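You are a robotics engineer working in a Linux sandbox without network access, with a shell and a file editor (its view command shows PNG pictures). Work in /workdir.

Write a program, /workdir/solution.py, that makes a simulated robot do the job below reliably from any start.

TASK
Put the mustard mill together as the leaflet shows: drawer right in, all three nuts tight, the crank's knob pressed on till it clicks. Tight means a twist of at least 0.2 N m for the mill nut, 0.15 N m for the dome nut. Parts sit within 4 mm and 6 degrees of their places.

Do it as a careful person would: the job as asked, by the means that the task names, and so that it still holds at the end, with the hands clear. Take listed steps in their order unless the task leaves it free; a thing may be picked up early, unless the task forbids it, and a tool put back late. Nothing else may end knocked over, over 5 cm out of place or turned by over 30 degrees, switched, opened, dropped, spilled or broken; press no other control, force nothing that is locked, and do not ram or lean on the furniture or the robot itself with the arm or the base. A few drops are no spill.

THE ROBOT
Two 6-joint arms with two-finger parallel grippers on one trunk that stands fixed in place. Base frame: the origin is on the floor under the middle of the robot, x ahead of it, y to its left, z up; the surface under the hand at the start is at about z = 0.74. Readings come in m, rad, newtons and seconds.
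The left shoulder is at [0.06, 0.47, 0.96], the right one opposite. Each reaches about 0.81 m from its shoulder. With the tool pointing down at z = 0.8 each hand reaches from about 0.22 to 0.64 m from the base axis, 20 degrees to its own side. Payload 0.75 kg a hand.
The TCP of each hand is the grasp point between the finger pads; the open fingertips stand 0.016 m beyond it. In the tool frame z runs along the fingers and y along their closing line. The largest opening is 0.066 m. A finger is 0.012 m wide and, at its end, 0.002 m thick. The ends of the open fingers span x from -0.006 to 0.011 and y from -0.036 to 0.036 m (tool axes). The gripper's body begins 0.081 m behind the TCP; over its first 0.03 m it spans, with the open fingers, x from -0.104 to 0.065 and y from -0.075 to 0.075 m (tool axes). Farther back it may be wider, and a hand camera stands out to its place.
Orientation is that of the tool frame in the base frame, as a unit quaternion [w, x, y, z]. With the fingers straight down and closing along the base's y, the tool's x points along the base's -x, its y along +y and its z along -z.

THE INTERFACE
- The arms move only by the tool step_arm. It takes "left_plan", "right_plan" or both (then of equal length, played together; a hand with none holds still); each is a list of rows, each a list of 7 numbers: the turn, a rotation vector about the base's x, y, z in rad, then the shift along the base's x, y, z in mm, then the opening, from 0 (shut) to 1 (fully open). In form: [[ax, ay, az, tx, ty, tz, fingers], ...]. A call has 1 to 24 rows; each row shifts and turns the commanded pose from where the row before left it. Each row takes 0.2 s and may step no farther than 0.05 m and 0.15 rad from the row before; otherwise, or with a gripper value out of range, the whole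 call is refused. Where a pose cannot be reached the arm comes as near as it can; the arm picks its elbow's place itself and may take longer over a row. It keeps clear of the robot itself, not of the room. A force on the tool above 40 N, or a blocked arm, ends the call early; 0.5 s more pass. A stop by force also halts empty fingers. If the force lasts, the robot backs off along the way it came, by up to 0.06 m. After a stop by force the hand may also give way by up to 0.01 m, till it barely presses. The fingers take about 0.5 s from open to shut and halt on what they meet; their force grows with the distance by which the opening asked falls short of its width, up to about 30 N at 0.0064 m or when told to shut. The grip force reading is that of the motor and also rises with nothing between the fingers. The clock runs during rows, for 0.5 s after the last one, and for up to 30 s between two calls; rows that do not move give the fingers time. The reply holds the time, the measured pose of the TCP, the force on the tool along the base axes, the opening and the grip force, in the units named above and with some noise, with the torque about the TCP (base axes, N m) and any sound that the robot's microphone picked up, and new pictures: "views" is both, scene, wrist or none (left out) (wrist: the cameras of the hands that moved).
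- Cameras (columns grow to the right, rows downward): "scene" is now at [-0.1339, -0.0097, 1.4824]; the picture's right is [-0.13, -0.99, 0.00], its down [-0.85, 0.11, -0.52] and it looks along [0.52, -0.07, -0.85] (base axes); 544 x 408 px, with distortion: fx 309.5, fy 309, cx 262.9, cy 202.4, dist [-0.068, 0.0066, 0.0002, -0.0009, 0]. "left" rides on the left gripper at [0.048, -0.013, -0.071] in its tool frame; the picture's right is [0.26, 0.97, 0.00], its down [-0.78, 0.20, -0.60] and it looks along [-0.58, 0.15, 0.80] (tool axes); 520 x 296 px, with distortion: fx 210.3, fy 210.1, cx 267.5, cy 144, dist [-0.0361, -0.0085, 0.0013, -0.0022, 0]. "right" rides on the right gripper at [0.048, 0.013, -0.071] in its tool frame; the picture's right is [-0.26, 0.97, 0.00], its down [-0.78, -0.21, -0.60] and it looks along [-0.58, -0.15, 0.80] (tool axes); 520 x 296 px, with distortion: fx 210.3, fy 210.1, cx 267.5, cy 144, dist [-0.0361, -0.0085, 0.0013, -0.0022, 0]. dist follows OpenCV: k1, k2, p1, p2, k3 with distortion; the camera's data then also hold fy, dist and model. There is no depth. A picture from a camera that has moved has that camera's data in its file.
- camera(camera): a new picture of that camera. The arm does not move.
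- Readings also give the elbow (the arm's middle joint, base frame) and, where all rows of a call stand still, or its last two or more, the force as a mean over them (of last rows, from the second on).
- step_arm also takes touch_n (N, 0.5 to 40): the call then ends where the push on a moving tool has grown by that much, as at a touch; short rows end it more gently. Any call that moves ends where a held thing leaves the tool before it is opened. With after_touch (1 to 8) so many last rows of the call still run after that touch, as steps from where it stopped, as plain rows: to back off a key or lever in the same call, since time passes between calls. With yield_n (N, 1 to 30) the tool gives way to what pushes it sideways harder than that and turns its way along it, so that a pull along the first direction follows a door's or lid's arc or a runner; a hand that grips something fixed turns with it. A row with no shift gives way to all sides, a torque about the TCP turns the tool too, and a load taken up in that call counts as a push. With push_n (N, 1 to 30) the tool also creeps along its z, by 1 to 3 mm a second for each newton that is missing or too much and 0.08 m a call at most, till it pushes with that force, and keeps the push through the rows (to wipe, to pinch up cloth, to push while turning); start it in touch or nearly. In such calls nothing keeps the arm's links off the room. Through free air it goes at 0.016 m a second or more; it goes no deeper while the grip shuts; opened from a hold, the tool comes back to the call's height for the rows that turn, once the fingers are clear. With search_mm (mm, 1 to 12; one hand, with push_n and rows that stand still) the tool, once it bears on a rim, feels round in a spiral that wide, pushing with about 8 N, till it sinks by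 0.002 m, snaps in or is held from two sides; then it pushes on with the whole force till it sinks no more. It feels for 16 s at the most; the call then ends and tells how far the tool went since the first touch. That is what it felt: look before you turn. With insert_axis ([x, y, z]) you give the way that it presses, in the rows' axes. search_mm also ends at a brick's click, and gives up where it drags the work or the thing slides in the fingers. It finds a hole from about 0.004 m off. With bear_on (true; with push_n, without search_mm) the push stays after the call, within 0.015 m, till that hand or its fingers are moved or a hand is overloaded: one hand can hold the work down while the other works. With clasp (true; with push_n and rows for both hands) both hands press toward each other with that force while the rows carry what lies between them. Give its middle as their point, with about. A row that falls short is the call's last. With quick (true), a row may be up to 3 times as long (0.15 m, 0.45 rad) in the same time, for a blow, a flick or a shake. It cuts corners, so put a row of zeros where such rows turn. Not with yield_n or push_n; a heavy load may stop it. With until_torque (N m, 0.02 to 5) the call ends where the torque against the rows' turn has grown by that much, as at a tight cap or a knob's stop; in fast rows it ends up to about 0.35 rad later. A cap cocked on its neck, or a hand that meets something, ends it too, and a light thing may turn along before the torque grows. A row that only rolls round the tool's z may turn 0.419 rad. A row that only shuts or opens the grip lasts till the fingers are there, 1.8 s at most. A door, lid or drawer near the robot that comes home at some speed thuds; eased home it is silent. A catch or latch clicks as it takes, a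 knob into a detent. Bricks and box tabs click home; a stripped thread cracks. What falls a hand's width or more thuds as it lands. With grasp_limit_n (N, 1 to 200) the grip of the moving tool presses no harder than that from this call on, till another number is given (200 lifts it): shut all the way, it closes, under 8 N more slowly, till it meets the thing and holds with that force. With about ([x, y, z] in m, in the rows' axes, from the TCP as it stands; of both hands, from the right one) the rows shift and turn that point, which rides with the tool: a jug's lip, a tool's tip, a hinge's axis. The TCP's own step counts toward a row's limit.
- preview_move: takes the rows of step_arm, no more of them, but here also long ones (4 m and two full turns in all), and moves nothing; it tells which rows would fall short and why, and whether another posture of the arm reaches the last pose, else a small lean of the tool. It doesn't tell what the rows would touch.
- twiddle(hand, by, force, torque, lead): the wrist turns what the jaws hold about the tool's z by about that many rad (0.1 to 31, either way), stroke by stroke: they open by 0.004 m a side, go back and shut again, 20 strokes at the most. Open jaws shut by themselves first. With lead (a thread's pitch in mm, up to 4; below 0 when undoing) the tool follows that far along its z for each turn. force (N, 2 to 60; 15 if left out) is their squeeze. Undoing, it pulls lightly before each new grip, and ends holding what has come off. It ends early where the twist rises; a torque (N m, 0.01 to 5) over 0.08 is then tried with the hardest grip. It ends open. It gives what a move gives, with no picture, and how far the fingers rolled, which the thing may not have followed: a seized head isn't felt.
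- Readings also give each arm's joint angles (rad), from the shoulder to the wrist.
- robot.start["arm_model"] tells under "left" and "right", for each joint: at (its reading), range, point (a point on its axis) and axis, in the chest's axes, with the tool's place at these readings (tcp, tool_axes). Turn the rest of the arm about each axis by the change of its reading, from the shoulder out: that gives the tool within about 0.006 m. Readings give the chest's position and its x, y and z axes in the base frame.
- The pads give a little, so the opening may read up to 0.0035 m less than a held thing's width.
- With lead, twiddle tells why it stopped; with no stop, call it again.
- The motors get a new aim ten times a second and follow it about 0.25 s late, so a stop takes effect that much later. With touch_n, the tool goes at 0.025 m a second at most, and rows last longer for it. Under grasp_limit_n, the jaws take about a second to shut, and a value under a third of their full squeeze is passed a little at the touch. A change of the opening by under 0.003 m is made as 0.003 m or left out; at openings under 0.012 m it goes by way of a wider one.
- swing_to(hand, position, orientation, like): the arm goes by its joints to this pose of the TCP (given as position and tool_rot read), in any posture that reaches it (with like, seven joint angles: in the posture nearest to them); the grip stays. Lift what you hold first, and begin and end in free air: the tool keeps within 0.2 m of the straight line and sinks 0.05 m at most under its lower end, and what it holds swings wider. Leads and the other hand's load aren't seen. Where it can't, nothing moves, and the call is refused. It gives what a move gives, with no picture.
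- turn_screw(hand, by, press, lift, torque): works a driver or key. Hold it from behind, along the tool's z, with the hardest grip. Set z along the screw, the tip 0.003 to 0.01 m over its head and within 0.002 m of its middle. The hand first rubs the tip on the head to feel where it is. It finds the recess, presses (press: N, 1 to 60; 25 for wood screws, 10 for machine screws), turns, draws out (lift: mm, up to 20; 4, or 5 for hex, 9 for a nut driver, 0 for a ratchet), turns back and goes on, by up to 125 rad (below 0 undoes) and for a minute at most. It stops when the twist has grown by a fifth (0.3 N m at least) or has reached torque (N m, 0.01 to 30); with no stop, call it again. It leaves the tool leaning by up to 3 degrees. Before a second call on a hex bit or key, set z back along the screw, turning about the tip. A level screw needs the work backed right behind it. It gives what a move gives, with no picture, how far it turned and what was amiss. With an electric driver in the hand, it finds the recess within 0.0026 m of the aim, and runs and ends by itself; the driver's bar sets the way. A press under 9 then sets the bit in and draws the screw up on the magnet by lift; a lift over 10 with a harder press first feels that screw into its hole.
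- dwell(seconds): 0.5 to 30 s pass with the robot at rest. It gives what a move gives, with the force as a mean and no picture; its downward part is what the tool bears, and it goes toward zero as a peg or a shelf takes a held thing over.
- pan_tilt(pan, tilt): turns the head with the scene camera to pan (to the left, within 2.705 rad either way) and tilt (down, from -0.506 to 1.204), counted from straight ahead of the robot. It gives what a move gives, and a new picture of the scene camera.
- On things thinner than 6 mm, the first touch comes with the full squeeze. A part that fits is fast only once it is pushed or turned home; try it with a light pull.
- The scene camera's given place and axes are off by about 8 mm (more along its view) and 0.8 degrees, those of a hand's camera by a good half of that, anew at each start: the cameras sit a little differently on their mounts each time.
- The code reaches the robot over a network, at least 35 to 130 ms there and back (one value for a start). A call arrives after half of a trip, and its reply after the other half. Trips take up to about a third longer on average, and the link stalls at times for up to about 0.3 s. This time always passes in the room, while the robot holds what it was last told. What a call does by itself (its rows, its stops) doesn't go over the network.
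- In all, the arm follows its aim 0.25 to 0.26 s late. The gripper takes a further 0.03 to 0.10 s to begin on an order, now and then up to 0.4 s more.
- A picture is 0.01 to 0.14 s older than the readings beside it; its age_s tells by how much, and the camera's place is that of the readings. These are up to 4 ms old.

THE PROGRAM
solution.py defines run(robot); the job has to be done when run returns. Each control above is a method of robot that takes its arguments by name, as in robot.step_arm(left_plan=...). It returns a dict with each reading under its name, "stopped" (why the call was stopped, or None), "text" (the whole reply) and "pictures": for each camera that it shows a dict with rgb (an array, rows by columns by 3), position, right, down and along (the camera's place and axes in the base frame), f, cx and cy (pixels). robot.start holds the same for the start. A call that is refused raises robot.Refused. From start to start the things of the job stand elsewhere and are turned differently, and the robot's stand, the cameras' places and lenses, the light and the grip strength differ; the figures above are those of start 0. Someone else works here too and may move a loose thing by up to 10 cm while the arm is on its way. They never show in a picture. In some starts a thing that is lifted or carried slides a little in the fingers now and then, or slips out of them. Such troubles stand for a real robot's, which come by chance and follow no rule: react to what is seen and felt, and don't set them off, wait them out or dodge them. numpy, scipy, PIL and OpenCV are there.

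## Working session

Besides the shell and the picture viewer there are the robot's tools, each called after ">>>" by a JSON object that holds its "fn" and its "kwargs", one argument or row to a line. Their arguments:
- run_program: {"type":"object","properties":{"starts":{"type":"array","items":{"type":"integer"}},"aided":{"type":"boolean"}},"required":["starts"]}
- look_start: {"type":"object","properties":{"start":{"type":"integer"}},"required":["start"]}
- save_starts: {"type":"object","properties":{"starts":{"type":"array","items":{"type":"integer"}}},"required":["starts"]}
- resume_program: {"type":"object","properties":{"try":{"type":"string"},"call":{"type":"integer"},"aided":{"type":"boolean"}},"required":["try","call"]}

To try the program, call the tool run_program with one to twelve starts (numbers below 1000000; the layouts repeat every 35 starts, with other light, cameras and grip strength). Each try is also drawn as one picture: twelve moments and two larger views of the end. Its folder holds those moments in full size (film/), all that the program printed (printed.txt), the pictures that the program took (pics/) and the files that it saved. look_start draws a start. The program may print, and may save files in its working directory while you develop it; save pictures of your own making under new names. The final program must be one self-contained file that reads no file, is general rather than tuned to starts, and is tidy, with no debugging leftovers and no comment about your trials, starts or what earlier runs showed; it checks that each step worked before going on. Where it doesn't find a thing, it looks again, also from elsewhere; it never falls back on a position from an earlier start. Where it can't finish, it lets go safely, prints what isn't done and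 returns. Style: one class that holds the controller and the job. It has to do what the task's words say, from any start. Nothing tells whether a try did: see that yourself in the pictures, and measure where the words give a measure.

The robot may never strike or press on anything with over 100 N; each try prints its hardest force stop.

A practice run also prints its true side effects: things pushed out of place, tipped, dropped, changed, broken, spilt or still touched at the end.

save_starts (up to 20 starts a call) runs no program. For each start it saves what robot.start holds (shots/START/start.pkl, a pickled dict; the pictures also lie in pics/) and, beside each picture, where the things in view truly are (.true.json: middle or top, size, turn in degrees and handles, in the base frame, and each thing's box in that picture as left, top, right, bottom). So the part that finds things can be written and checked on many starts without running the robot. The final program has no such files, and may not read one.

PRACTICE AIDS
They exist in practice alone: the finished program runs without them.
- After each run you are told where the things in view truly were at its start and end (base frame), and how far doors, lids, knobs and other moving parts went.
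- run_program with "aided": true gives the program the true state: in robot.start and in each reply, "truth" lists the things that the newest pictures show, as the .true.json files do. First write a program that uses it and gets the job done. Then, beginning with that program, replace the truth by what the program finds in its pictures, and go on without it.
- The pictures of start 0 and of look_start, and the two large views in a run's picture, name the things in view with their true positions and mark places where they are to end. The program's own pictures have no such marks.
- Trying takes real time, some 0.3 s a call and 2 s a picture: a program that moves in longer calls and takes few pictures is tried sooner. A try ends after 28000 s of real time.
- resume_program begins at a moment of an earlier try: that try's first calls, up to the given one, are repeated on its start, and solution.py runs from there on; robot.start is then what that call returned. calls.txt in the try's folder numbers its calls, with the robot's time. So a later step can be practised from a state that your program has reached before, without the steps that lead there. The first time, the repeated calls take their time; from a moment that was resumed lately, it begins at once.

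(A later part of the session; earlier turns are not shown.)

```bash
cd /workdir && ls && wc -l src/* && cat mk.sh ev.sh && cat src/f_motion.py
```

```text
body_items.pkl
body_items2.pkl
crop.py
dev.py
dry_a.txt
dry_b.txt
e10.py
e11.py
e12.py
e3.py
e4.py
e5.py
e6.py
e7.py
e8.py
e9.py
ev.sh
f0.py
f1.py
f2.py
f3.py
f4.py
fits.py
lg.sh
lint.py
log.txt
m_body.py
mk.sh
mont.py
old
p1.txt
p2.txt
part_items.pkl
pics
plot.py
runs
shots
solution.py
src
start0
t1.py
t_b.py
t_ba.py
t_ba2.py
t_c2.py
t_ck.py
t_col.py
t_d.py
t_det.py
t_dry.py
t_i.py
t_i2.py
t_k.py
t_lf.py
t_lf2.py
t_m.py
t_o.py
t_p.py
t_plan.py
t_q.py
t_r.py
t_range.py
t_tr.py
t_v.py
t_x.py
tab.py
x_dev.py
x_exp.py
zo.py
zoom.py
   343 src/a_geom.py
   129 src/b_fit.py
    53 src/c0_hand.py
   102 src/d_arm.py
   144 src/d_parts.py
   156 src/d_search.py
   191 src/e_belief.py
   156 src/f_motion.py
   252 src/g_handle.py
   175 src/h_screw.py
   130 src/i_find.py
   106 src/j_job.py
  1937 total
cat src/[a-k]*_*.py x_dev.py $1 > solution.py; python3 lint.py solution.py
# usage: ev.sh run [pattern]   main events
grep -h "${2:-PLAN\|TROUBLE\|MOVED\|REPLY\|LEAD\|PRESS\|POINTED\|friction}" runs/$1/log.txt | sed 's/  */ /g; s/\[ /[/g; s/; the commanded pose is now the measured one//; s/ believed / b /; s/stopped in row/row/' | cut -c1-${3:-170}

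    # ------------------------------------------------------------ moving

    def joints_to(self, hand, tool, near=PARKED):
        """The joint readings at which the tool truly has this pose."""
        joints = joints_for(inverse(self.where(hand + ' shoulder')) @ tool @ inverse(self.poses[hand]), near)
        return None if joints is None else joints - self.arms[hand].offsets

    def take_command(self, hand):
        """Makes the arm's aim known, by sending it to where it is."""
        self.arms[hand].aim = tool_at(self.arms[hand].joints)
        with contextlib.suppress(self.robot.Refused):
            self.call('swing_to', hand=hand, position=self.readings[hand + '_position'],
                      orientation=self.readings[hand + '_tool_rot'], like=self.readings[hand + '_joint angles'])

    def send(self, hand, aims):
        arm, rows = self.arms[hand], []
        for aim in aims:
            count = int(max(np.divide(apart(aim, arm.aim), (48, 8)))) + 1
            change = np.concatenate([vector_of(aim[:3, :3] @ arm.aim[:3, :3].T), aim[:3, 3] - arm.aim[:3, 3]])
            rows += [[*change / count, arm.opening / WIDEST]] * count
            arm.aim = aim
        for part in np.array_split(np.array(rows), -(-len(rows) // 24)):
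            reply = self.call('step_arm', **{hand + '_plan': part.tolist()})
            if reply['stopped'] or 'out of reach' in reply['text']:
                arm.aim = tool_at(arm.joints)
                if not arm.load and 'left the tool' in reply['text']:
                    return  # the fingers slid round a tight nut
                raise RuntimeError(f"the {hand} arm {reply['stopped'] or 'fell short'}")

    def drive(self, hand, path, free=True, force=(0, 0, 0)):
        """Leads the joints along a path, aiming each beyond it by what it sags and sticks, and by what the force takes.

        Slight turns of the aim are left out, as the wrist follows them roughly. A move in free air teaches the rest of the lag.
        """
        arm, aims = self.arms[hand], [self.arms[hand].aim]
        last, load_kg = arm.joints.copy(), kind_of(arm.load).kg if arm.load else 0
        for joints in path:
            frames = joint_frames(joints)
            wanted = joints + joint_torques(frames, frames[-1][:3, 3], force) / STIFFNESS
            moving = np.abs(wanted - last) > LEAST_TURN
            arm.sides[moving], last[moving] = np.sign(wanted - last)[moving], wanted[moving]
            sag, band = joint_play(frames, load_kg)
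            aims.append(tool_at(wanted - sag + arm.sides * band + arm.trim))
            if apart(*aims[-2:])[1] < 0.4:
                aims[-1][:3, :3] = aims[-2][:3, :3]
        self.send(hand, aims[1:])
        if free:
            trim = joints_for(arm.aim, arm.joints) - arm.joints + sag - arm.sides * band
            arm.trim = np.clip(trim, -0.025, 0.025)
        elif np.linalg.norm(self.where(hand)[:2, 3]) < 120:
            self.loosen('board', 0.001 * SHOVED)
        if arm.load:
            carry = adjoint(inverse(self.poses[arm.load]))
            self.loosen(arm.load, 0.05 * carry @ GRIPPED @ carry.T)

    def follow(self, hand, tools, **options):
        path = [self.arms[hand].joints]
        for tool in tools:
            path.append(self.joints_to(hand, tool, path[-1]))
            if path[-1] is None:
                raise RuntimeError(f'the {hand} arm is out of reach')
        self.drive(hand, path[1:], **options)

    def tip(self, hand):
        """The point of the tool's frame that has to be exact: the foot of what it holds, or else the pads' middle."""
        load = self.arms[hand].load
        return self.poses[load][:3, 3] if load else PAD

    def slide(self, hand, tool, pace=8.0, leeway=0.7, **options):
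        """Moves the tip straight to where this tool pose has it, by about pace a row; turns within the leeway are left out."""
        start = self.where(hand)
        if apart(start, tool)[1] < leeway:
            tool = pose(apply(tool, self.tip(hand)) - apply(start, self.tip(hand))) @ start
        count = int(1.3 * max(apart(start, tool)) / pace) + 1
        self.follow(hand, [between(start, tool, np.sin(np.pi / 2 * (i + 1) / count)) for i in range(count)], **options)

    def steer(self, hand, tool, within=0.5, pace=8.0):
        """Slides to a pose in free air till the tip is there."""
        for _ in range(4):
            self.slide(hand, tool, pace)
            if np.linalg.norm(apply(tool, self.tip(hand)) - apply(self.where(hand), self.tip(hand))) < within:
                return

    def set_opening(self, hand, opening):
        """Sets the fingers, and waits till they are there or have shut on something."""
        arm = self.arms[hand]
        arm.opening = float(np.clip(opening, 0, WIDEST))
        for _ in range(3):
            self.send(hand, [arm.aim])
            wider = self.width(hand) - arm.opening
            if abs(wider) < 2.5 or wider > 0 and self.readings[hand + '_gripper_force'] > 15:
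                return

    def grip(self, hand, name, width):
        for _ in range(3):
            self.set_opening(hand, 0)
            if -4.5 < self.width(hand) - width < 2.5:
                return
        raise RuntimeError(f'the grip missed the {name}')

    def obstacles(self, but=(), hand=None, tools=()):
        """The solids and the surface points of all that stands about, and of a hand where it is and at further tool poses."""
        names = [name for name in sorted(self.parts) if name not in but and self.parents[name] != OTHER.get(hand, '')]
        board, trunk = self.where('board'), moved(TRUNK, self.where('base'))
        solids = [bare(MILL), moved(bare(join(FIXTURES, self.leaflet)), board), bare(trunk)]
        solids += [moved(bare(kind_of(name).shape), self.where(name)) for name in names]
        points = [MILL_SKIN, apply(board, FIXTURES_SKIN), apply(board, self.leaflet.points), trunk.points]
        points += [apply(self.where(name), kind_of(name).skin) for name in names]
        for tool in [self.where(hand), *tools] if hand else []:
            solids.append(moved(bare(gripper(round(self.width(hand)))), tool))
            points.append(apply(tool, hand_skin(round(self.width(hand)))))
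        return join(*solids), np.concatenate(points)

    def clearance(self, hand, joints, body, obstacles):
        """How far the hand's body and its forearm stay from the ground, and from all else."""
        frames = self.where(hand + ' shoulder') @ np.array(joint_frames(joints + self.arms[hand].offsets))
        tool, (solids, points) = frames[-1] @ self.poses[hand], obstacles
        corners, near = apply(tool, body.points), apply(inverse(tool), points)
        near = near[(np.abs(near - (-20, 0, -55)) < (130, 100, 200)).all(1)]
        return gap(GROUND, apply(inverse(self.where('board')), corners)), min(gap(body, near), gap(solids, corners), gap(FOREARM_SOLID, apply(inverse(frames[3]), points[::3])))

    def route(self, hand, goal):
        """Postures to pass on a clear way to the goal's joints: straight if it can be, else drawn back or arched, else roundabout."""
        arm, obstacles = self.arms[hand], self.obstacles(hand=OTHER[hand])
        body = gripper(round(max(arm.opening, self.width(hand))))
        if arm.load:
            points = apply(self.poses[arm.load], kind_of(arm.load).skin)
            spread = unit(np.array(list(itertools.product((-1, 0, 1), repeat=3))))
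            body = join(body, solid(points[np.unique((points @ spread.T).argmax(0))]))
        ends = [min(self.clearance(hand, q, body, obstacles)) for q in (arm.joints, goal)]
        chance, arch = np.random.default_rng(0), np.array([0, -1, 0, 0, 0.5, 0])
        for attempt in range(200):
            back, shares = ((0, (0, 1)), (0, (0.3, 0.7)), (60, (0, 1)))[attempt % 3]
            first, last = (drawn_back(q, back) for q in (arm.joints, goal))
            stops = [first + s * (last - first) + 0.06 * min(attempt // 3, 8) * arch for s in shares]
            if attempt > 26:
                stops = [q + chance.normal(0, (0.2, 0.15, 0.3, 0.2, 0.2, 0.3)) for q in stops]
            way = [arm.joints, first, *stops, last, goal]
            path = joint_path(way, 12.0)
            slope = 2 * np.arange(len(path)) - 1.5
            wanted = np.minimum(np.minimum(ends[0] + slope, ends[1] + slope[::-1]), 20)
            if all((LIMITS[:, 0] < q).all() and (q < LIMITS[:, 1]).all() and q[2] > 0.33 for q in stops) and all(
                    min(self.clearance(hand, path[i], body, obstacles)) > wanted[i] for i in chance.permutation(len(path))):
                return way
        raise RuntimeError(f'the {hand} arm has no clear way')

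    def travel(self, hand, tool=None):
        """Takes the hand on a clear way to a tool pose, or to its parking place."""
        goal = PARKED if tool is None else self.joints_to(hand, tool)
        if tool is None and np.abs(self.arms[hand].joints - PARKED).max() < 0.1:
            return
        if goal is None:
            raise RuntimeError(f'the {hand} arm is out of reach')
        self.arms[hand].trim *= 0.5
        self.drive(hand, joint_path(self.route(hand, goal), 28.0, eased=True)[1:])
```

```bash
cd /workdir && cat src/d_arm.py && cat x_dev.py && cat f4.py
```

```text
# ---------------------------------------------------------------- the arms, each in the frame of its shoulder

HANDS, OTHER = ('left', 'right'), {'left': 'right', 'right': 'left'}
SHOULDERS = {'left': np.array([60.0, 470.0, 960.0]), 'right': np.array([60.0, -470.0, 960.0])}
SENSE = {'left': np.array([-1.0, 1, 1, -1, 1, -1]), 'right': np.ones(6)}
UPPER_ARM, FOREARM, HAND = np.array([59.6, 0.0, 300.0]), 300.0, 199.7
LINKS = (np.zeros(3), np.zeros(3), UPPER_ARM, Z * FOREARM, np.zeros(3), np.zeros(3))
JOINT_AXES = np.array([Z, Y, Y, Z, Y, Z])
LIMITS = np.array([(-3.054, 3.054), (-1.815, 1.221), (0.035, 3.106), (-3.054, 3.054), (-1.832, 2.199), (-3.054, 3.054)])
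DOWN = np.diag([-1.0, 1.0, -1.0])
PARKED = np.array([0.0, -0.55, 1.95, 0.0, 1.5, 0.0])
FOREARM_SOLID = cuboid((-38, 38), (-38, 38), (-300, 25))
MASSES = ((1, (42, 0, 210), 0.8), (2, (0, 0, 150), 0.8), (4, (0, 0, 100), 0.3), (5, (-15, 0, 100), 0.6))  # joint, place, kg
LEAST_TURN = np.array([0.6, 0.8, 1.2, 2.5, 2.0, 4.0]) / 1000  # rad; a joint is not turned back for less
STIFFNESS = np.array([350.0, 400.0, 300.0, 125.0, 150.0, 11.0])  # N m per rad


def joint_frames(joints):
    """The frames of the six joints and of the tool. Joint angles are in rad, in the right arm's sense."""
    frames = [np.eye(4)]
    for link, axis, angle in zip(LINKS, JOINT_AXES, joints):
        frames.append(frames[-1] @ pose(link, turn_of(axis * angle)))
    return frames[1:] + [frames[-1] @ pose(Z * HAND)]


def tool_at(joints):
    return joint_frames(joints)[-1]


def joint_motions(frames):
    """The motion that each joint gives per rad, as columns."""
    frames = np.array(frames[:6])
    axes = (frames[:, :3, :3] @ JOINT_AXES[:, :, None])[:, :, 0]
    return np.hstack([axes, np.cross(frames[:, :3, 3], axes)]).T


def joint_torques(frames, point, force):
    """What a force in N at a point asks of each joint, in N m."""
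    return np.concatenate([np.cross(point, force), force]) @ joint_motions(frames) / 1000


def joint_play(frames, load_kg):
    """How far each joint sags from its aim under the weights, and how far friction holds it back, in rad."""
    weight = sum(joint_torques(frames, apply(frames[j], place), -9.81 * kg * Z) * (np.arange(6) <= j)
                 for j, place, kg in (*MASSES, (5, HAND * Z, load_kg)))
    sag = np.array([0, 2, -2, 0, -1, 0]) + weight * (0, 2.5, 3.3, 9, 7, 0)
    return sag / 1000, (np.array([5.2, 2.6, 2.6, 1.5, 1.6, 5.0]) + np.abs(weight) * (0, 1.32, 1.6, 2, 2, 0)) / 1000


def joints_for(tool, near=PARKED):
    """Joint angles for a tool pose, or None beyond reach; of the wrist's two ways the nearer one."""
    wrist = tool[:3, 3] - HAND * tool[:3, 2]
    upper, crook = np.linalg.norm(UPPER_ARM), np.arctan2(UPPER_ARM[0], UPPER_ARM[2])
    cosine = (wrist @ wrist - upper ** 2 - FOREARM ** 2) / (2 * upper * FOREARM)
    if abs(cosine) > 0.9995:
        return None
    bend, waist = np.arccos(cosine), np.arctan2(wrist[1], wrist[0])
    lift = (np.arctan2(np.hypot(wrist[0], wrist[1]), wrist[2]) - crook
            - np.arctan2(FOREARM * np.sin(bend), upper + FOREARM * np.cos(bend)))
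    w = (turn_of(Z * waist) @ turn_of(Y * (lift + bend + crook))).T @ tool[:3, :3]
    options = [np.array([waist, lift, bend + crook, np.arctan2(s * w[1, 2], s * w[0, 2]),
                         s * np.arccos(np.clip(w[2, 2], -1, 1)), np.arctan2(s * w[2, 1], -s * w[2, 0])]) for s in (1, -1)]
    return min(options, key=lambda q: np.abs(q - near)[3:5].sum())


def drawn_back(joints, by):
    """The posture with the tool this far back along its fingers; the same if the arm can't do that."""
    back = joints_for(tool_at(joints) @ pose(-by * Z), joints)
    return back if by and strain(back) < np.inf and np.abs(back - joints).max() < 1 else joints


def strain(joints):
    """How awkward a posture is: infinite too near a limit, the straight elbow or the straight wrist."""
    if joints is None:
        return np.inf
    room = min((joints - LIMITS[:, 0]).min(), (LIMITS[:, 1] - joints).min())
    margins = np.array([room - 0.1, joints[2] - 0.42, abs(joints[4]) - 0.2, 1.7 - abs(joints[3]), 1.75 - abs(joints[0])])
    if margins.min() < -0.07:
        return np.inf
    return np.exp(-margins / 0.2) @ (1, 5, 1, 1, 1) - 200 * min(margins.min(), 0) + 0.1 * joints[3] ** 2 + 0.03 * joints[5] ** 2


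def aimed(azimuth, lean, roll=0.0):
    """Tool axes with the fingers leaning from straight down toward the azimuth; unrolled, the camera trails."""
    return turn(Z, azimuth) @ turn(Y, -lean) @ DOWN @ turn(Z, roll)


def joint_path(stops, pace, eased=False):
    """Postures along the straight ways between the stops, so that the tool goes about pace from one to the next."""
    stops = np.array(stops)
    lengths = []
    for a, b in zip(stops, stops[1:]):
        tools = [tool_at(q) for q in np.linspace(a, b, 6)]
        lengths.append(1e-6 + 5 * max(max(np.multiply(apart(s, t), (1, 5))) for s, t in zip(tools, tools[1:])))
    marks = np.concatenate([[0], np.cumsum(lengths)])
    steps = np.ones(int(marks[-1] / pace) + 1 + 3 * eased)
    if eased:
        steps[[0, -2, -1]] = 0.5, 0.5, 0.15
    along = np.concatenate([[0], np.cumsum(steps)]) * marks[-1] / steps.sum()
    return np.array([np.interp(along, marks, column) for column in stops.T]).T


import pickle, time, os, traceback, sys
np.set_printoptions(precision=1, suppress=True, linewidth=200)
TRUTH_NAMES = {'mill drawer': 'drawer', 'grinding ring': 'ring', 'grinding cone': 'cone', 'brass hopper': 'hopper', 'black pillar': 'pillar',
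               'mill bridge': 'bridge', 'mill nut': 'mill nut', 'red crank': 'crank', 'dome nut': 'dome nut', 'crank knob': 'knob'}
LOG = open('log.txt', 'w')
DRV = open(LOG.name.replace('log.txt', 'drives.pkl'), 'wb')
class Dev(MillAssembler):
    calls = 0; shots = 0; loud = 1; _all = []; _line = []; _dots = []; axis = None
    def __init__(s, robot):
        super().__init__(robot)
        body = [o for o in robot.start.get('truth', []) if o['name'] == 'mill body']
        if body: s.axis = np.array([body[0]['centre'][0] * 1000 + 28, body[0]['centre'][1] * 1000, 748])
    def say(s, *a):
        print(f'[{s.calls} {s.readings["clock"]:.0f}s]', *a, file=LOG, flush=True)
    def note(s, *a, truth=()):
        if a[0] == 'TROUBLE': a = (*a, [f'{f.name}:{f.lineno}' for f in traceback.extract_tb(a[1].__traceback__)[1:] if f.name not in ('call',)][:7])
        s.say(*a, *[str(s.true(n)).split('|')[0] for n in truth])
    def note_finds(s, name, finds):
        out = []
        for f in sorted(finds, key=lambda f: -f.score):
            if all((mismatch(kind_of(name), f.pose, g.pose) > (4, 6)).any() for g in out): out.append(f)
        s.say('FINDS', name, ' | '.join(f'{f.score:.2f} {apply(f.pose, kind_of(name).middle).round().astype(int)} t{angle_between(f.pose[:3, 2], Z):.0f} y{heading(f.pose[:3, 0 if f.pose[2, 2] > .9 else 2]):.0f}' for f in out[:3]), '||', str(s.true(name, out[0].pose)).split('|')[0].split(':')[-1] if out else '')
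    def call(s, control, **k):
        s.calls += 1
        r = super().call(control, **k)
        extra = {key: v for key, v in r.items() if not key.startswith(('left_', 'right_', 'chest', 'head', 'left joints', 'right joints')) and key not in ('clock', 'text', 'pictures', 'truth', 'taken', 'stops so far') and v}
        if extra: s.say('REPLY', extra)
        return r
    def snap(s, camera):
        s.shots += 1
        return super().snap(camera)
    def measure(s, camera, picture, name, but=()):
        out = super().measure(camera, picture, name, but); s._all.append(out[0])
        return out
    def observe(s, camera, picture, name, but=()):
        before = inverse(s.where(camera + ' camera')) @ s.where(name)
        around = s.scenery(camera, [name, *s.members(name, but)])
        shape = s.shape_of(name, but); s._all = []
        ok = super().observe(camera, picture, name, but); f = s._all[0]
        if len(s._all) > 1 and s._all[1].match > max(f.match + 0.1, 0.45 if name != 'mill' else 0.6): f = s._all[1]; s.say('JUMP', name, round(s._all[0].match, 2))
        mid = pose(kind_of(name).middle if name in s.parts else TOP * Z * (name == 'mill'))
        d = apart(before @ mid, f.view @ mid)
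        if f.count: s._line.append(f'{name}{"" if ok else "!"} {f.match:.2f}/{f.count:.0f} {d[0]:.1f}mm {d[1]:.1f}d')
        sm = visible_edges(picture, moved(shape, f.view), around)
        if len(sm.points):
            pl, w = edge_candidates(picture, sm, 2)
            s._dots.append((sm.pixels, (np.minimum(2 * w, 1) * np.exp(-.5 * (pl / .8) ** 2)).max(1)))
        s._pic = picture
        return ok
    def look(s, hand, *names):
        s._line = []; s._dots = []
        seen = super().look(hand, *names)
        s.say('look', hand[0], '; '.join(s._line))
        ok, png = cv2.imencode('.png', s._pic.rgb.astype(np.uint8))
        pickle.dump(dict(png=png, dots=s._dots, label='; '.join(s._line), lens=s._pic.lens, camera=s.view.camera, hands=tuple(s.view.hands), board=s.where('board'), leaflet=tuple(s.leaflet),
                         parts={n: s.where(n) for n in s.parts}, truth=s.readings.get('truth'), axis=s.axis), open(f'fit_{s.calls:04d}.pkl', 'wb'))
        return seen
    def checkpoint(s, tag):
        d = {k: v for k, v in s.__dict__.items() if k not in ('robot', '_pic', 'view', '_all', '_dots', '_line')}
        d['leaflet'] = tuple(s.leaflet); d['readings'] = {k: v for k, v in s.readings.items() if k != 'pictures'}
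        d['arms'] = {h: {**a.__dict__, 'way_back': a.way_back and tuple(a.way_back)} for h, a in s.arms.items()}
        pickle.dump(d, open(f'ck_{tag}.pkl', 'wb')); s.say('CHECKPOINT', tag, 'call', s.calls, 'shots', s.shots, 'cpu', round(time.process_time()))
    @classmethod
    def restore(cls, robot, path):
        s = cls.__new__(cls); s.__dict__.update(pickle.load(open(path, 'rb'))); s.leaflet = Shape(*s.leaflet); s.robot = robot
        s.arms = {h: SimpleNamespace(**{**a, 'way_back': a['way_back'] and Step(*a['way_back'])}) for h, a in s.arms.items()}
        s.readings.update(robot.start); s.resumed = True
        return s
    resumed = False
    def find_mill(s):
        if not s.resumed: super().find_mill(); s.say('MILL', inverse(s.where('base'))[:3, 3], s.axis); s.checkpoint('mill')
    def find_parts(s):
        n = s.calls; super().find_parts()
        if s.calls > n: s.checkpoint(f'found{s.calls}')
    def true(s, name, m=None):
        if s.axis is None: return None
        want = [k for k, v in TRUTH_NAMES.items() if v == name.rstrip(' 12')][0]
        m = s.lie_of(name) if m is None else m; c = apply(m, kind_of(name).middle)
        os_ = [(np.array(o['centre']) * 1000 - s.axis, o) for o in s.readings.get('truth', []) + (s.robot.start.get('truth', []) if not s.fitted and not s.tried else []) if o['name'] == want]
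        if not os_: return None
        p, o = min(os_, key=lambda a: np.linalg.norm(a[0] - c))
        return f'{name}: true {p} yaw {o["yaw"]} tilt {o["tilt"]} | believed {c} tilt {angle_between(m[:3, 2], Z):.1f} yaw {heading(m[:3, 0]):.0f}'
    def inspect(s, name):
        s.say('INSPECT', name); return super().inspect(name)
    def move(s, c):
        T = c.seat @ kind_of(c.name).holds[c.number].tool; P = s.where(c.name) @ c.taken
        s.say('PLAN', c.name, c.hand, c.step.on, c.seat[:3, 3], f'cost {c.cost:.1f} pick az {heading(P[:3, 2]):.0f} lean {angle_between(P[:3, 2], -Z):.0f} place az {heading(T[:3, 2]):.0f} lean {angle_between(T[:3, 2], -Z):.0f}')
        super().move(c); s.say('MOVED', s.true(c.name), np.array(s.shortfall(c.name))); s.checkpoint(f'moved{s.calls}')
    def lift(s, hand):
        s.say('width', s.width(hand)); super().lift(hand)
    def secure(s, name):
        super().secure(name); s.checkpoint(name.replace(' ', ''))
    def point_crank(s):
        super().point_crank(); s.say('POINTED', s.true('crank')); s.checkpoint(f'pointed{s.calls}')
    def post(s, hand, target, *a, **k):
        ok = super().post(hand, target, *a, **k); T = s.where(hand)
        s.say('post', ok, hand, f'az {heading(T[:3, 2]):.0f} lean {angle_between(T[:3, 2], -Z):.0f} back {np.linalg.norm(T[:3, 3] - target):.0f}'); return ok
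    def pass_gate(s, name, seat, step, gate, *a):
        n = s.calls; super().pass_gate(name, seat, step, gate, *a); s.say('PASSED', name, round(gate), 'calls', s.calls - n)
    def slide(s, hand, tool, *a, **k):
        super().slide(hand, tool, *a, **k)
        n = s.arms[hand].load
        if n: s.say('   at', s.where(n)[:3, 3], 'miss', s.where(n)[:3, 3] - (tool @ s.poses[n])[:3, 3], f'tilt {angle_between(s.where(n)[:3, 2], Z):.1f} yaw {heading(s.where(n)[:3, 0]):.1f}', 'F', np.array(s.readings[hand + '_force']))
    def drive(s, hand, path, free=True, force=(0, 0, 0)):
        arm = s.arms[hand]; q0, a0 = arm.joints.copy(), arm.aim.copy()
        super().drive(hand, path, free, force)
        pickle.dump(dict(call=s.calls, hand=hand, q0=q0, aim0=a0, wanted=np.array(path[-1]), rows=len(path), aim=arm.aim, q=arm.joints.copy(), sides=arm.sides.copy(), free=free,
                         load=arm.load, F=s.readings[hand + '_force'], T=s.readings[hand + '_ft_torque'], width=s.width(hand)), DRV); DRV.flush()
    def set_opening(s, hand, opening):
        n = s.calls; super().set_opening(hand, opening)
        if s.calls > n + 1 or not opening and not 21.5 < s.width(hand) < 26.2: s.say('opening', opening, 'calls', s.calls - n, 'width', round(s.width(hand), 1), 'force', s.readings[hand + '_gripper_force'])
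def run(robot):
    s = Dev(robot); rng = np.random.default_rng(1)
    try:
        s.persist(s.find_mill)
        for hand, sg in (('left', -1), ('right', 1)):
            s.travel(OTHER[hand])
            for place, az, lean in (((0, 0, 215), 50, 45), ((0, 0, 215), 15, 20), ((0, -54, 200), 100, 45), ((-130, -200, 150), 20, 10), ((-130, 0, 150), 0, 35)):
                T = pose(np.array(place) * (1, sg, 1), aimed(sg * az, lean))
                if strain(s.joints_to(hand, T)) > 6: continue
                s.travel(hand, T)
                for i in range(7):
                    goal = pose(rng.normal(0, 1, 3) * (1.5, 3, 6)[i % 3]) @ T
                    for _ in range(2): s.slide(hand, goal, (5, 8)[i % 2])
    except Exception: traceback.print_exc(file=sys.stdout, limit=-3)
```

```bash
cd /workdir && cat src/g_handle.py && cat src/h_screw.py
```

```text
    # ------------------------------------------------------------ choosing holds

    def burden(self, hand, stations, obstacles, bound=np.inf):
        """How hard it is for the hand to take up these (tool pose, opening); infinite if it can't, or if over the bound."""
        postures = [self.joints_to(hand, tool) for tool, _ in stations]
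        cost, rooms = max(map(strain, postures)), np.full(2, np.inf)
        for joints, (_, opening) in zip(postures, stations):
            if cost >= bound or rooms.min() < 1.5:
                return np.inf
            rooms = np.minimum(rooms, self.clearance(hand, joints, gripper(round(opening)), obstacles))
        return cost + 4 * np.exp((1.5 - rooms) / 3).sum() if rooms.min() >= 1.5 else np.inf

    def easiest(self, hand, options, stations_of, obstacles):
        """Of several tool poses the index of the one whose stations are easiest, and its burden."""
        strains = [strain(self.joints_to(hand, tool)) for tool in options]
        best, least = None, np.inf
        for i in np.argsort(strains):
            if strains[i] < least:
                cost = self.burden(hand, stations_of(options[i]), obstacles, least)
                best, least = (i, cost) if cost < least else (best, least)
        return best, least

    def takings(self, name, lying_at, obstacles, among=None):
        """For each (hand, number of the hold) that can pick the part up: the burden, and the hold as it lies on the part."""
        kind_, found = kind_of(name), {}
        lying_at = raised(lying_at, max(-gap(GROUND, apply(inverse(self.where('board')) @ lying_at, kind_.skin)), 0))
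        for hand, number in itertools.product(HANDS, range(len(kind_.holds))) if among is None else among:
            hold = kind_.holds[number]
            twins, opening = [twin @ hold.tool for twin in kind_.twins], min(hold.width + OPEN_TO_TAKE, WIDEST)
            best, cost = self.easiest(hand, [lying_at @ tool for tool in twins], lambda tool: [
                (backed(tool, back), opening) for back in (0, 15, STANDOFF)] + [(raised(tool, 25), opening)], obstacles)
            if best is not None:
                found[hand, number] = cost + hold.cost + 3 * self.tried[name, hand, number], twins[best]
        return found

    def placings(self, name, step, obstacles, among=None):
        """For each (hand, number of the hold) that can bring the part to one of the step's seats: the burden, and the seat."""
        kind_, found, far = kind_of(name), {}, step.clear + HOVER
        seats = [seat @ twin for seat in step.seats for twin in kind_.twins[:len(SPINS)]]
        lane = [pose(out * step.way) for out in np.linspace(far, 0, int(far / 25) + 1, endpoint=False)]
        lane += [pose(rotation=turn(Z, side * step.twist)) for side in (1, -1) if step.twist > 5]
        for hand, number in itertools.product(HANDS, range(len(kind_.holds))) if among is None else among:
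            hold = kind_.holds[number]
            opening = min(hold.width + OPEN_TO_LEAVE, WIDEST)
            best, cost = self.easiest(hand, [seat @ hold.tool for seat in seats], lambda tool: [
                (backed(tool, back), opening) for back in (0, 15, 30, STANDOFF)] + [(out @ tool, hold.width) for out in lane], obstacles)
            if best is not None:
                found[hand, number] = cost, seats[best]
        return found

    def best_carry(self, name, takings, placings, step):
        return cheapest(Carry(takings[key][0] + cost, name, *key, takings[key][1], seat, step)
                        for key, (cost, seat) in placings.items() if key in takings)

    def free_places(self, name, rest, obstacles):
        """Steps that set a part down on the board where it is in nothing's way; those in reach of both hands first."""
        kind_, (solids, points), board = kind_of(name), obstacles, self.where('board')
        spots = apply(board, list(itertools.product(range(BOARD[0] + 30, BOARD[1] - 30, 30), range(-300, 301, 30), [0])))
        room = cKDTree(points * (1, 1, 0)).query(spots)[0]
        if 'drawer' not in [name, *self.fitted]:
            room[np.abs(spots[:, 1]) < 120] = 0
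        if name == 'cone' and rest[2, 2] > 0.9 and np.linalg.norm(self.offset(name, board @ CONE_STAND)) > 10:
            yield Step([board @ CONE_STAND], Z, 6, (6,), on='board')
        sideways = np.abs(spots[:, 1] - self.where('base')[1, 3])
        for i in np.argsort(sideways / 4 + spots[:, 0] / 8 - np.minimum(room, 70)):
            for yaw in range(0, 360 // len(kind_.twins), 30) if rest[2, 2] > 0.9 else range(0, 360, 45):
                seat = pose(spots[i], turn(Z, yaw)) @ rest
                part = apply(seat, kind_.skin)
                if room[i] > 25 and gap(solids, part) > 8 and (apply(inverse(board), part)[:, 0] > BOARD[0]).all() and (
                        cKDTree(part[::5]).query(points[::3], distance_upper_bound=15)[0] > 15).all():
                    yield Step([seat], on='board')

    def plan_aside(self, name, takings, onward, obstacles):
        """The best carry to a free place from which one of the onward holds can take the part, with the cost of both; or None."""
        for rest in kind_of(name).rests[:1 if self.where(name)[2, 2] > 0.9 else 2]:
            options = []
            for step in itertools.islice(self.free_places(name, rest, obstacles), 150):
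                further = self.takings(name, step.seats[0], obstacles, onward)
                carry = further and self.best_carry(name, takings, self.placings(name, step, obstacles, takings), step)
                if carry:
                    options.append(carry._replace(cost=carry.cost + min(cost + onward[key][0] for key, (cost, _) in further.items())))
                if len(options) == 6 or options and step.gates:
                    break
            if options:
                return cheapest(options)
        return None

    def step_for(self, name):
        """The part's step in the mill's frame, less the seat that its like has taken."""
        step = STEPS[sort_of(name)]
        under = pose(CRANK_Z * Z, turn(Z, self.crank_heading())) if step.on == 'crank' and 'crank' in self.fitted else np.eye(4)
        taken = [self.where(other)[:3, 3] for other in self.fitted if other != name and sort_of(other) == sort_of(name)]
        return step._replace(seats=[under @ seat for seat in step.seats if all(np.linalg.norm(seat[:3, 3] - at) > 40 for at in taken)])

    def plan(self, name):
        """The next carry: of the part to its seat, or else to where it can be held better, or else of what is in its way."""
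        step, place = self.step_for(name), self.where(name)
        loose = sorted(self.parts - {name, *self.fitted}, key=lambda other: min(
            np.linalg.norm(self.offset(other, m)) for m in (place, pose(step.clear * step.way) @ step.seats[0])))
        for without in [[]] + [[other] for other in loose[:4]] + [loose[:2], loose[:4]]:
            obstacles = self.obstacles(but=[name, *without])
            takings, placings = self.takings(name, place, obstacles), self.placings(name, step, obstacles)
            carry = self.best_carry(name, takings, placings, step)
            if takings and placings and (not carry or carry.cost > 7):
                carry = cheapest([carry, self.plan_aside(name, takings, placings, obstacles)])
            if carry and not without:
                return carry
            for other in without if carry else []:
                obstacles = self.obstacles(but=[other])
                onward = self.placings(other, self.step_for(other), obstacles)
                carry = self.plan_aside(other, self.takings(other, self.where(other), obstacles), onward, obstacles)
                if carry:
                    return carry._replace(cost=carry.cost + 20)
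        return None

    # ------------------------------------------------------------ picking and placing

    def offset(self, name, seat):
        return self.where(name)[:3, 3] - seat[:3, 3]

    def shortfall(self, name):
        """How far a part is from the nearest of its seats, along its way and across it."""
        step = self.step_for(name)
        offset = min((self.offset(name, seat) for seat in step.seats), key=np.linalg.norm)
        return offset @ step.way, np.linalg.norm(np.cross(offset, step.way))

    def tool_for(self, hand, part):
        """The tool's pose that gives the held part this pose."""
        return part @ inverse(self.poses[self.arms[hand].load])

    def way_out(self, name):
        """The step that would bring a part to where it is now: by its own way if it is in the mill, else from above."""
        step, (along, across) = STEPS[sort_of(name)], self.shortfall(name)
        if across < 9 and -15 < along < step.clear + 5:
            return Step([self.where(name)], step.way, step.clear - along)
        return Step([self.where(name)], Z, 14)

    def lift(self, hand):
        step = self.way_out(self.arms[hand].load)
        self.slide(hand, pose((step.clear + HOVER) * step.way) @ self.where(hand), free=False)

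    def pick(self, carry):
        """Closes in on the part by sight, grips it and lifts it."""
        name, hand, arm, hold = carry.name, carry.hand, self.arms[carry.hand], kind_of(carry.name).holds[carry.number]
        arm.opening = min(hold.width + OPEN_TO_TAKE, WIDEST)
        self.travel(hand, backed(self.where(name) @ carry.taken, STANDOFF))
        self.loosen(name, doubt_of(pose(kind_of(name).middle, self.where(name)[:3, :3].T), (0.5, 0.5, 2), (1.5, 1.5, 0.5)))
        for back in (22, 0):
            if name not in self.look(hand, name):
                raise RuntimeError(f'the {name} is not where it was')
            if not back:
                self.slide(hand, backed(self.where(name) @ carry.taken, 5))
            self.steer(hand, backed(self.where(name) @ carry.taken, back), 1.5 if back else 0.7)
        self.grip(hand, name, hold.width)
        slip = inverse(self.where(hand)) @ self.where(name) @ carry.taken
        slip[1, 3] = 0
        self.believe(name, hand, slip @ inverse(hold.tool), adjoint(hold.tool) @ GRIPPED @ adjoint(hold.tool).T)
        arm.load, arm.grip, arm.way_back = name, self.width(hand), self.way_out(name)
        self.lift(hand)
        if name not in self.look(hand):
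            raise RuntimeError(f'the {name} is not seen in the hand')

    def post(self, hand, target, across, lean=55, back=90, tools=()):
        """Posts a free hand where its camera sees the target across a direction, clear of the other hand's tool poses."""
        obstacles, best, least = self.obstacles(hand=OTHER[hand], tools=tools), None, np.inf
        for azimuth, steeper, farther in itertools.product(range(-180, 180, 15), (25, 10, -5, -20), (0, 40, 80)):
            tool = backed(pose(target, aimed(azimuth, lean - steeper)), back + farther)
            joints, eye = self.joints_to(hand, tool), (tool @ self.poses[hand + ' camera'])[:3, 3]
            cost = strain(joints) + (farther + abs(steeper)) / 40 + 5 * (unit(across) @ unit(target - eye)) ** 2
            if cost < least and min(self.clearance(hand, joints, gripper(WIDEST), obstacles)) > 30 and (
                    (1 - cast(obstacles[0], eye, (target - eye)[None])[0][0]) * np.linalg.norm(target - eye) < 60):
                best, least = tool, cost
        if best is not None:
            self.arms[hand].opening = WIDEST
            self.travel(hand, best)
        return best is not None

    def kept_up(self, seat, step):
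        """A seat as it is now: one on the crank swings along with that."""
        return pose(apply(self.where('crank'), (CRANK_ARM, 0, 10)), seat[:3, :3]) if step.on == 'crank' else seat

    def pass_gate(self, name, seat, step, gate, before, watcher):
        """Brings the held part past a gate; where it catches, it feels round for the way in, backs off and tries again."""
        hand, way, across = self.parents[name], step.way, np.cross(Y, step.way)
        depth = max(gate - 6, -2)

        def tool(out, aside, twist=0):
            return self.tool_for(hand, pose(out * way + aside[0] * Y + aside[1] * across) @ seat @ pose(rotation=turn(Z, twist)))

        for attempt in range(8):
            aside = level(137.5 * attempt) * np.sqrt(max(attempt - 1, 0))
            for out, camera in ((8, hand), (5, watcher), (2.5, None)):
                if camera:
                    self.look(camera, *[name] * (camera != hand), *['crank'] * (step.on == 'crank'))
                    seat = self.kept_up(seat, step)
                self.slide(hand, tool(min(gate + out, before), aside), 5, free=before > gate + 20)
            self.slide(hand, tool(depth, aside), 3, free=False)
            if self.offset(name, seat) @ way > (gate + max(depth, 0)) / 2:
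                shares = np.linspace(0, 1, 18 + step.twist)[1:]
                self.follow(hand, [tool(depth, aside + 1.6 * np.sin(np.pi * s) * level(40 * i), step.twist * np.sin(2 * np.pi * s))
                                   for i, s in enumerate(shares)], free=False)
            if self.offset(name, seat) @ way < (gate + max(depth, 0)) / 2:
                return
            self.slide(hand, tool(min(gate + 13, before), aside), 5, free=False)
        raise RuntimeError(f'the {name} does not go in')

    def place(self, hand, seat, step):
        """Takes the held part to its seat, with the other hand watching where it has to fit; gives the hands that see it."""
        name, watcher, before = self.arms[hand].load, hand, np.inf
        self.travel(hand, self.tool_for(hand, pose((step.clear + HOVER) * step.way) @ seat))
        if step.gates:
            tools = [self.tool_for(hand, seat @ pose(rotation=turn(Z, side * step.twist))) for side in (1, -1)]
            target = seat[:3, 3] + (step.gates[-1] + 5) * step.way
            if self.post(OTHER[hand], target, target - self.where(hand + ' camera')[:3, 3], tools=tools + [backed(tools[0], STANDOFF)]):
                watcher = OTHER[hand]
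                self.look(watcher, name)
        self.look(hand)
        if step.clear > max(step.gates, default=0) + 5:
            self.steer(hand, self.tool_for(hand, pose((step.clear + 5) * step.way) @ seat), 1.0)
        for gate in step.gates:
            self.pass_gate(name, seat, step, gate, before, watcher)
            before = gate - 1
        for out in [3] * (before > 7) + [-2]:
            self.slide(hand, self.tool_for(hand, pose(out * step.way) @ self.kept_up(seat, step)), free=False)
        return sorted({hand, watcher})

    def draw_back(self, hand, opening):
        self.set_opening(hand, opening)
        self.slide(hand, backed(self.where(hand), STANDOFF), free=False)

    def let_go(self, hand, on):
        """Opens the fingers a little and draws them back; the part stays on the thing named."""
        arm, name = self.arms[hand], self.arms[hand].load
        self.believe(name, on, inverse(self.where(on)) @ self.where(name), doubt_of(pose(kind_of(name).middle), 1.5, 1.2))
        arm.load = None
        self.draw_back(hand, self.width(hand) + OPEN_TO_LEAVE + 1.5)

    def move(self, carry):
        """Carries a part, and looks whether it has come to rest as planned."""
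        name, hand = carry.name, carry.hand
        self.travel(OTHER[hand])
        self.unsure = name
        self.tried[name, hand, carry.number] += 1
        self.pick(carry)
        cameras = self.place(hand, carry.seat, carry.step)
        self.let_go(hand, carry.step.on)
        if name == 'crank' and carry.step.on == 'mill':
            self.believe(name, 'mill', self.where(name) @ CRANK_DROOP, 3 * CRANK_PLAY + doubt_of(np.eye(4), 0, 1))
        if not [camera for camera in cameras if name in self.look(camera, name)]:
            raise RuntimeError(f'the {name} is not where it was put')
        self.unsure = None

    # ------------------------------------------------------------ screwing and pressing

    def easy_run(self, hand, tools, opening, obstacles):
        """Through how many of the tool poses the hand can go at ease, free to draw back; less a little for the strain."""
        joints, count = self.joints_to(hand, tools[0]), 0
        for tool in tools:
            joints = self.joints_to(hand, tool, PARKED if joints is None else joints)
            if strain(joints) > 3 or strain(self.joints_to(hand, backed(tool, STANDOFF), joints)) > 8 or (
                    min(self.clearance(hand, joints, gripper(opening), obstacles)) < 2):
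                break
            count += 1 - strain(joints) / 3 / len(tools)
        return count

    def longest_arc(self, hand, tool_of, opening, obstacles):
        """The longest clockwise run of azimuths, up to 150 degrees, through which the hand can go at ease."""
        best, start = np.zeros(0), 180
        while start > -180:
            azimuths = start - 5 * np.arange(31)
            count = int(np.ceil(self.easy_run(hand, [tool_of(azimuth) for azimuth in azimuths], opening, obstacles)))
            best, start = max(best, azimuths[:count], key=len), start - 5 * (count + 1)
        return best

    def twist_after(self, hand, name, tools):
        """Goes through the tool poses; gives the torque then read against a clockwise turn of the nut, in N m."""
        self.follow(hand, tools, free=False)
        lever = (self.where(hand)[:3, 3] - self.where(name)[:3, 3]) / 1000
        return (self.readings[hand + '_ft_torque'] + np.cross(lever, self.readings[hand + '_force']))[2]

    def tighten(self, name, hands):
        """Runs a nut down its thread stroke by stroke, till three grips in a row have met the twist at which it is tight.

        A first stroke with open fingers tells how much of the twist read is the arm's own friction. As that varies along the arc,
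        each of the three grips has to meet the twist farther along it.
        """
        (seat_z, tight), opening, marks = THREADS[sort_of(name)], 36, [name] + ['crank'] * ('crank' in self.fitted)

        def tool(azimuth, lean, z=None):
            x, y, now = self.where(name)[:3, 3]
            return pose((x, y, 12.5 + (now if z is None else z)), aimed(azimuth, lean)) @ pose(-PAD)

        arcs = [(self.longest_arc(hand, lambda azimuth: tool(azimuth, lean, seat_z + 1), opening,
                                  self.obstacles([name], OTHER[hand] if len(hands) == 1 else None)), hand, lean)
                for hand in hands for lean in (0, 15, 25, 30, 35, 40, 45, 50)]
        arc, hand, lean = max(arcs, key=lambda option: len(option[0]))
        if len(arc) < 7:
            raise RuntimeError(f'no hand can turn the {name}')
        if len(hands) > 1:
            self.travel(OTHER[hand])
        self.arms[hand].opening, self.unsure = opening, name
        self.travel(hand, backed(tool(arc[0], lean), 30))
        if name not in self.look(hand, *marks):
            raise RuntimeError(f'the {name} is not on its thread')
        self.steer(hand, tool(arc[0], lean), 1.5)
        friction = np.median([self.twist_after(hand, name, [tool(azimuth, lean) for azimuth in leg]) for leg in np.array_split(arc[1:], 5)])
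        first, turned, reached, firm = self.where(name)[2, 3], 0, arc[-1], 0
        self.note('friction', hand, lean, arc[0], arc[-1], friction)
        while firm < 3:
            if turned > 3600 or turned > 1080 and self.where(name)[2, 3] > max(first - PITCH, seat_z + 3):
                raise RuntimeError(f'the {name} does not get tight')
            way_back = np.linspace(reached, arc[0], int((arc[0] - reached) / 7) + 2)
            self.follow(hand, [tool(azimuth, lean) for azimuth in way_back[1:]])
            self.look(hand, *marks)
            self.steer(hand, tool(arc[0], lean), 1.0)
            self.grip(hand, name, 26)
            top, twists = self.where(name)[2, 3], []
            legs = np.array_split(arc[1:], len(arc) // 2 if firm or top < seat_z + 1 else 1)
            for count, leg in enumerate(legs):
                twist = self.twist_after(hand, name, [tool(azimuth, lean, top - (1.5 if turned < 400 else 0.5)) for azimuth in leg])
                met, reached = twist - friction > tight and count >= min(2 * firm, len(legs) // 2) or self.readings['stopped'], leg[-1]
                twists.append(twist - friction)
                if met:
                    break
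            self.note('STROKE', turned, f'gap {top - seat_z:.2f}', (np.array(twists) * 100).round().astype(int), self.readings['stopped'] or '', truth=marks)
            if self.readings['stopped']:
                reached = min(arc, key=lambda azimuth: apart(tool(azimuth, lean), self.where(hand))[1])
            turned, firm = turned + arc[0] - reached, firm + 1 if met and top < seat_z + 2.5 else 0
            self.set_opening(hand, opening)
            self.poses[name][2, 3] = max(top - PITCH * (arc[0] - reached) / 360, seat_z)
            self.loosen(name, doubt_of(np.eye(4), 0, (0.03, 0.03, 0.25)))
            self.look(hand, *marks)
        self.draw_back(hand, opening)
        self.unsure = None

    def crank_heading(self):
        return heading(self.where('crank')[:3, 0]) % 360

    def lead_crank(self, goal, hands):
        """Turns the crank toward an azimuth, as far as one of the hands can, with the open fingers astride its end; gives that hand."""
        def tool(azimuth, lean, skew):
            end = CRANK_ARM * level(azimuth) + (CRANK_Z + (4 if 'dome nut' in self.done else -1)) * Z
            return backed(pose(end, aimed(azimuth + 180 + skew, lean)) @ pose(-PAD), -5)

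        def way():
            return np.linspace(self.crank_heading(), goal, int(abs(goal - self.crank_heading()) / 4) + 2)

        obstacles = self.obstacles(but=['crank', 'knob'])
        runs = {(hand, lean, skew): self.easy_run(hand, [backed(tool(way()[0], lean, skew), STANDOFF)] + [
            tool(azimuth, lean, skew) for azimuth in way()], 40, obstacles) - abs(skew) / 200 - abs(lean - 58) / 100
            for hand in hands for lean in (45, 58, 70) for skew in (-30, -15, 0, 15, 30)}
        hand, *slant = best = max(runs, key=runs.get)
        self.note('LEAD', best, runs[best], len(way()))
        if runs[best] < 1:
            raise RuntimeError('no hand can turn the crank')
        end = way()[min(round(runs[best] - 0.6), len(way())) - 1]
        self.travel(OTHER[hand])
        self.arms[hand].opening = 40
        self.travel(hand, backed(tool(self.crank_heading(), *slant), STANDOFF))
        for back in (25, 0):
            self.check_crank(hand)
            self.steer(hand, backed(tool(self.crank_heading(), *slant), back), 1.0)
        self.set_opening(hand, 28 if 'knob' in self.fitted else 25)
        goal = end + np.sign(end - self.crank_heading())
        self.follow(hand, [tool(azimuth, *slant) for azimuth in way()], free=False)
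        reached = min(way(), key=lambda azimuth: apart(tool(azimuth, *slant), self.where(hand))[0])
        self.poses['crank'] = pose(rotation=turn(Z, reached - self.crank_heading())) @ self.poses['crank']
        self.look(hand, 'crank')
        return hand

    def check_crank(self, hand):
        """Looks whether the crank stands on the mill as thought; if not, takes the swing that fits best for the next try."""
        if 'crank' in self.look(hand, 'crank'):
            return
        swung, matches = [pose(rotation=turn(Z, swing)) @ self.poses['crank'] for swing in range(0, 360, 10)], []
        for self.poses['crank'] in swung:
            found = self.measure(hand, self.view.picture, 'crank')[0]
            matches.append(found.match * min(found.count / 60, 1))
        self.poses['crank'] = swung[np.argmax(matches) * (max(matches) > 0.5)]
        raise RuntimeError('the crank is not where it was')

    def point_crank(self):
        """Turns the crank to where the leaflet shows it."""
        for _ in range(6):
            if abs(self.crank_heading() - CRANK_SHOWN) < 3:
                return
            hand = self.lead_crank(CRANK_SHOWN, HANDS)
            self.draw_back(hand, 40)
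            self.check_crank(hand)
        raise RuntimeError('the crank does not stay as the leaflet shows it')

    def press_knob(self):
        """Presses on the knob with the shut fingertips, harder and harder till it clicks."""
        def tool(azimuth, lean, above):
            top = self.where('knob')[:3, 3] + (KNOB_TOP + above) * Z
            return pose(top, aimed(azimuth, lean)) @ pose((-PAD[0] - 5 * (lean > 0), 0, -15))

        obstacles = self.obstacles(but=['knob'])
        cost, hand, *slant = min(
            (self.burden(hand, [(tool(azimuth, lean, above), 0) for above in (-8, 25)], obstacles) + lean / 10, hand, azimuth, lean)
            for hand, lean, azimuth in itertools.product(HANDS, (0, 15, 25, 35, 45), range(0, 360, 15)))
        self.note('PRESS', cost, hand, slant)
        if cost == np.inf:
            raise RuntimeError('no hand can press the knob')
        self.travel(OTHER[hand])
        self.arms[hand].opening, self.unsure = WIDEST, 'knob'
        self.travel(hand, tool(*slant, 25))
        if 'knob' not in self.look(hand, 'crank', 'knob'):
            raise RuntimeError('the knob is not on its pin')
        self.set_opening(hand, 0)
        self.steer(hand, tool(*slant, 5), 0.7)
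        self.slide(hand, tool(*slant, -1), 3, free=False)
        for force in range(4, 53, 4):
            self.follow(hand, [tool(*slant, -1)] * 2, free=False, force=-force * Z)
            self.note('force', force, np.array(self.readings[hand + '_force']))
            if self.clicked() or self.readings[hand + '_force'][2] > 33:
                break
        self.slide(hand, tool(*slant, 25), free=False)
        self.set_opening(hand, WIDEST)
        self.loosen('knob', doubt_of(np.eye(4), 1, (0.5, 0.5, 2)))
        if 'knob' not in self.look(hand, 'crank', 'knob') or not self.clicked():
            raise RuntimeError('the knob does not click')
        self.unsure = None

    def clicked(self):
        return any(word in sound for sound in self.sounds for word in ('snap', 'click'))
```

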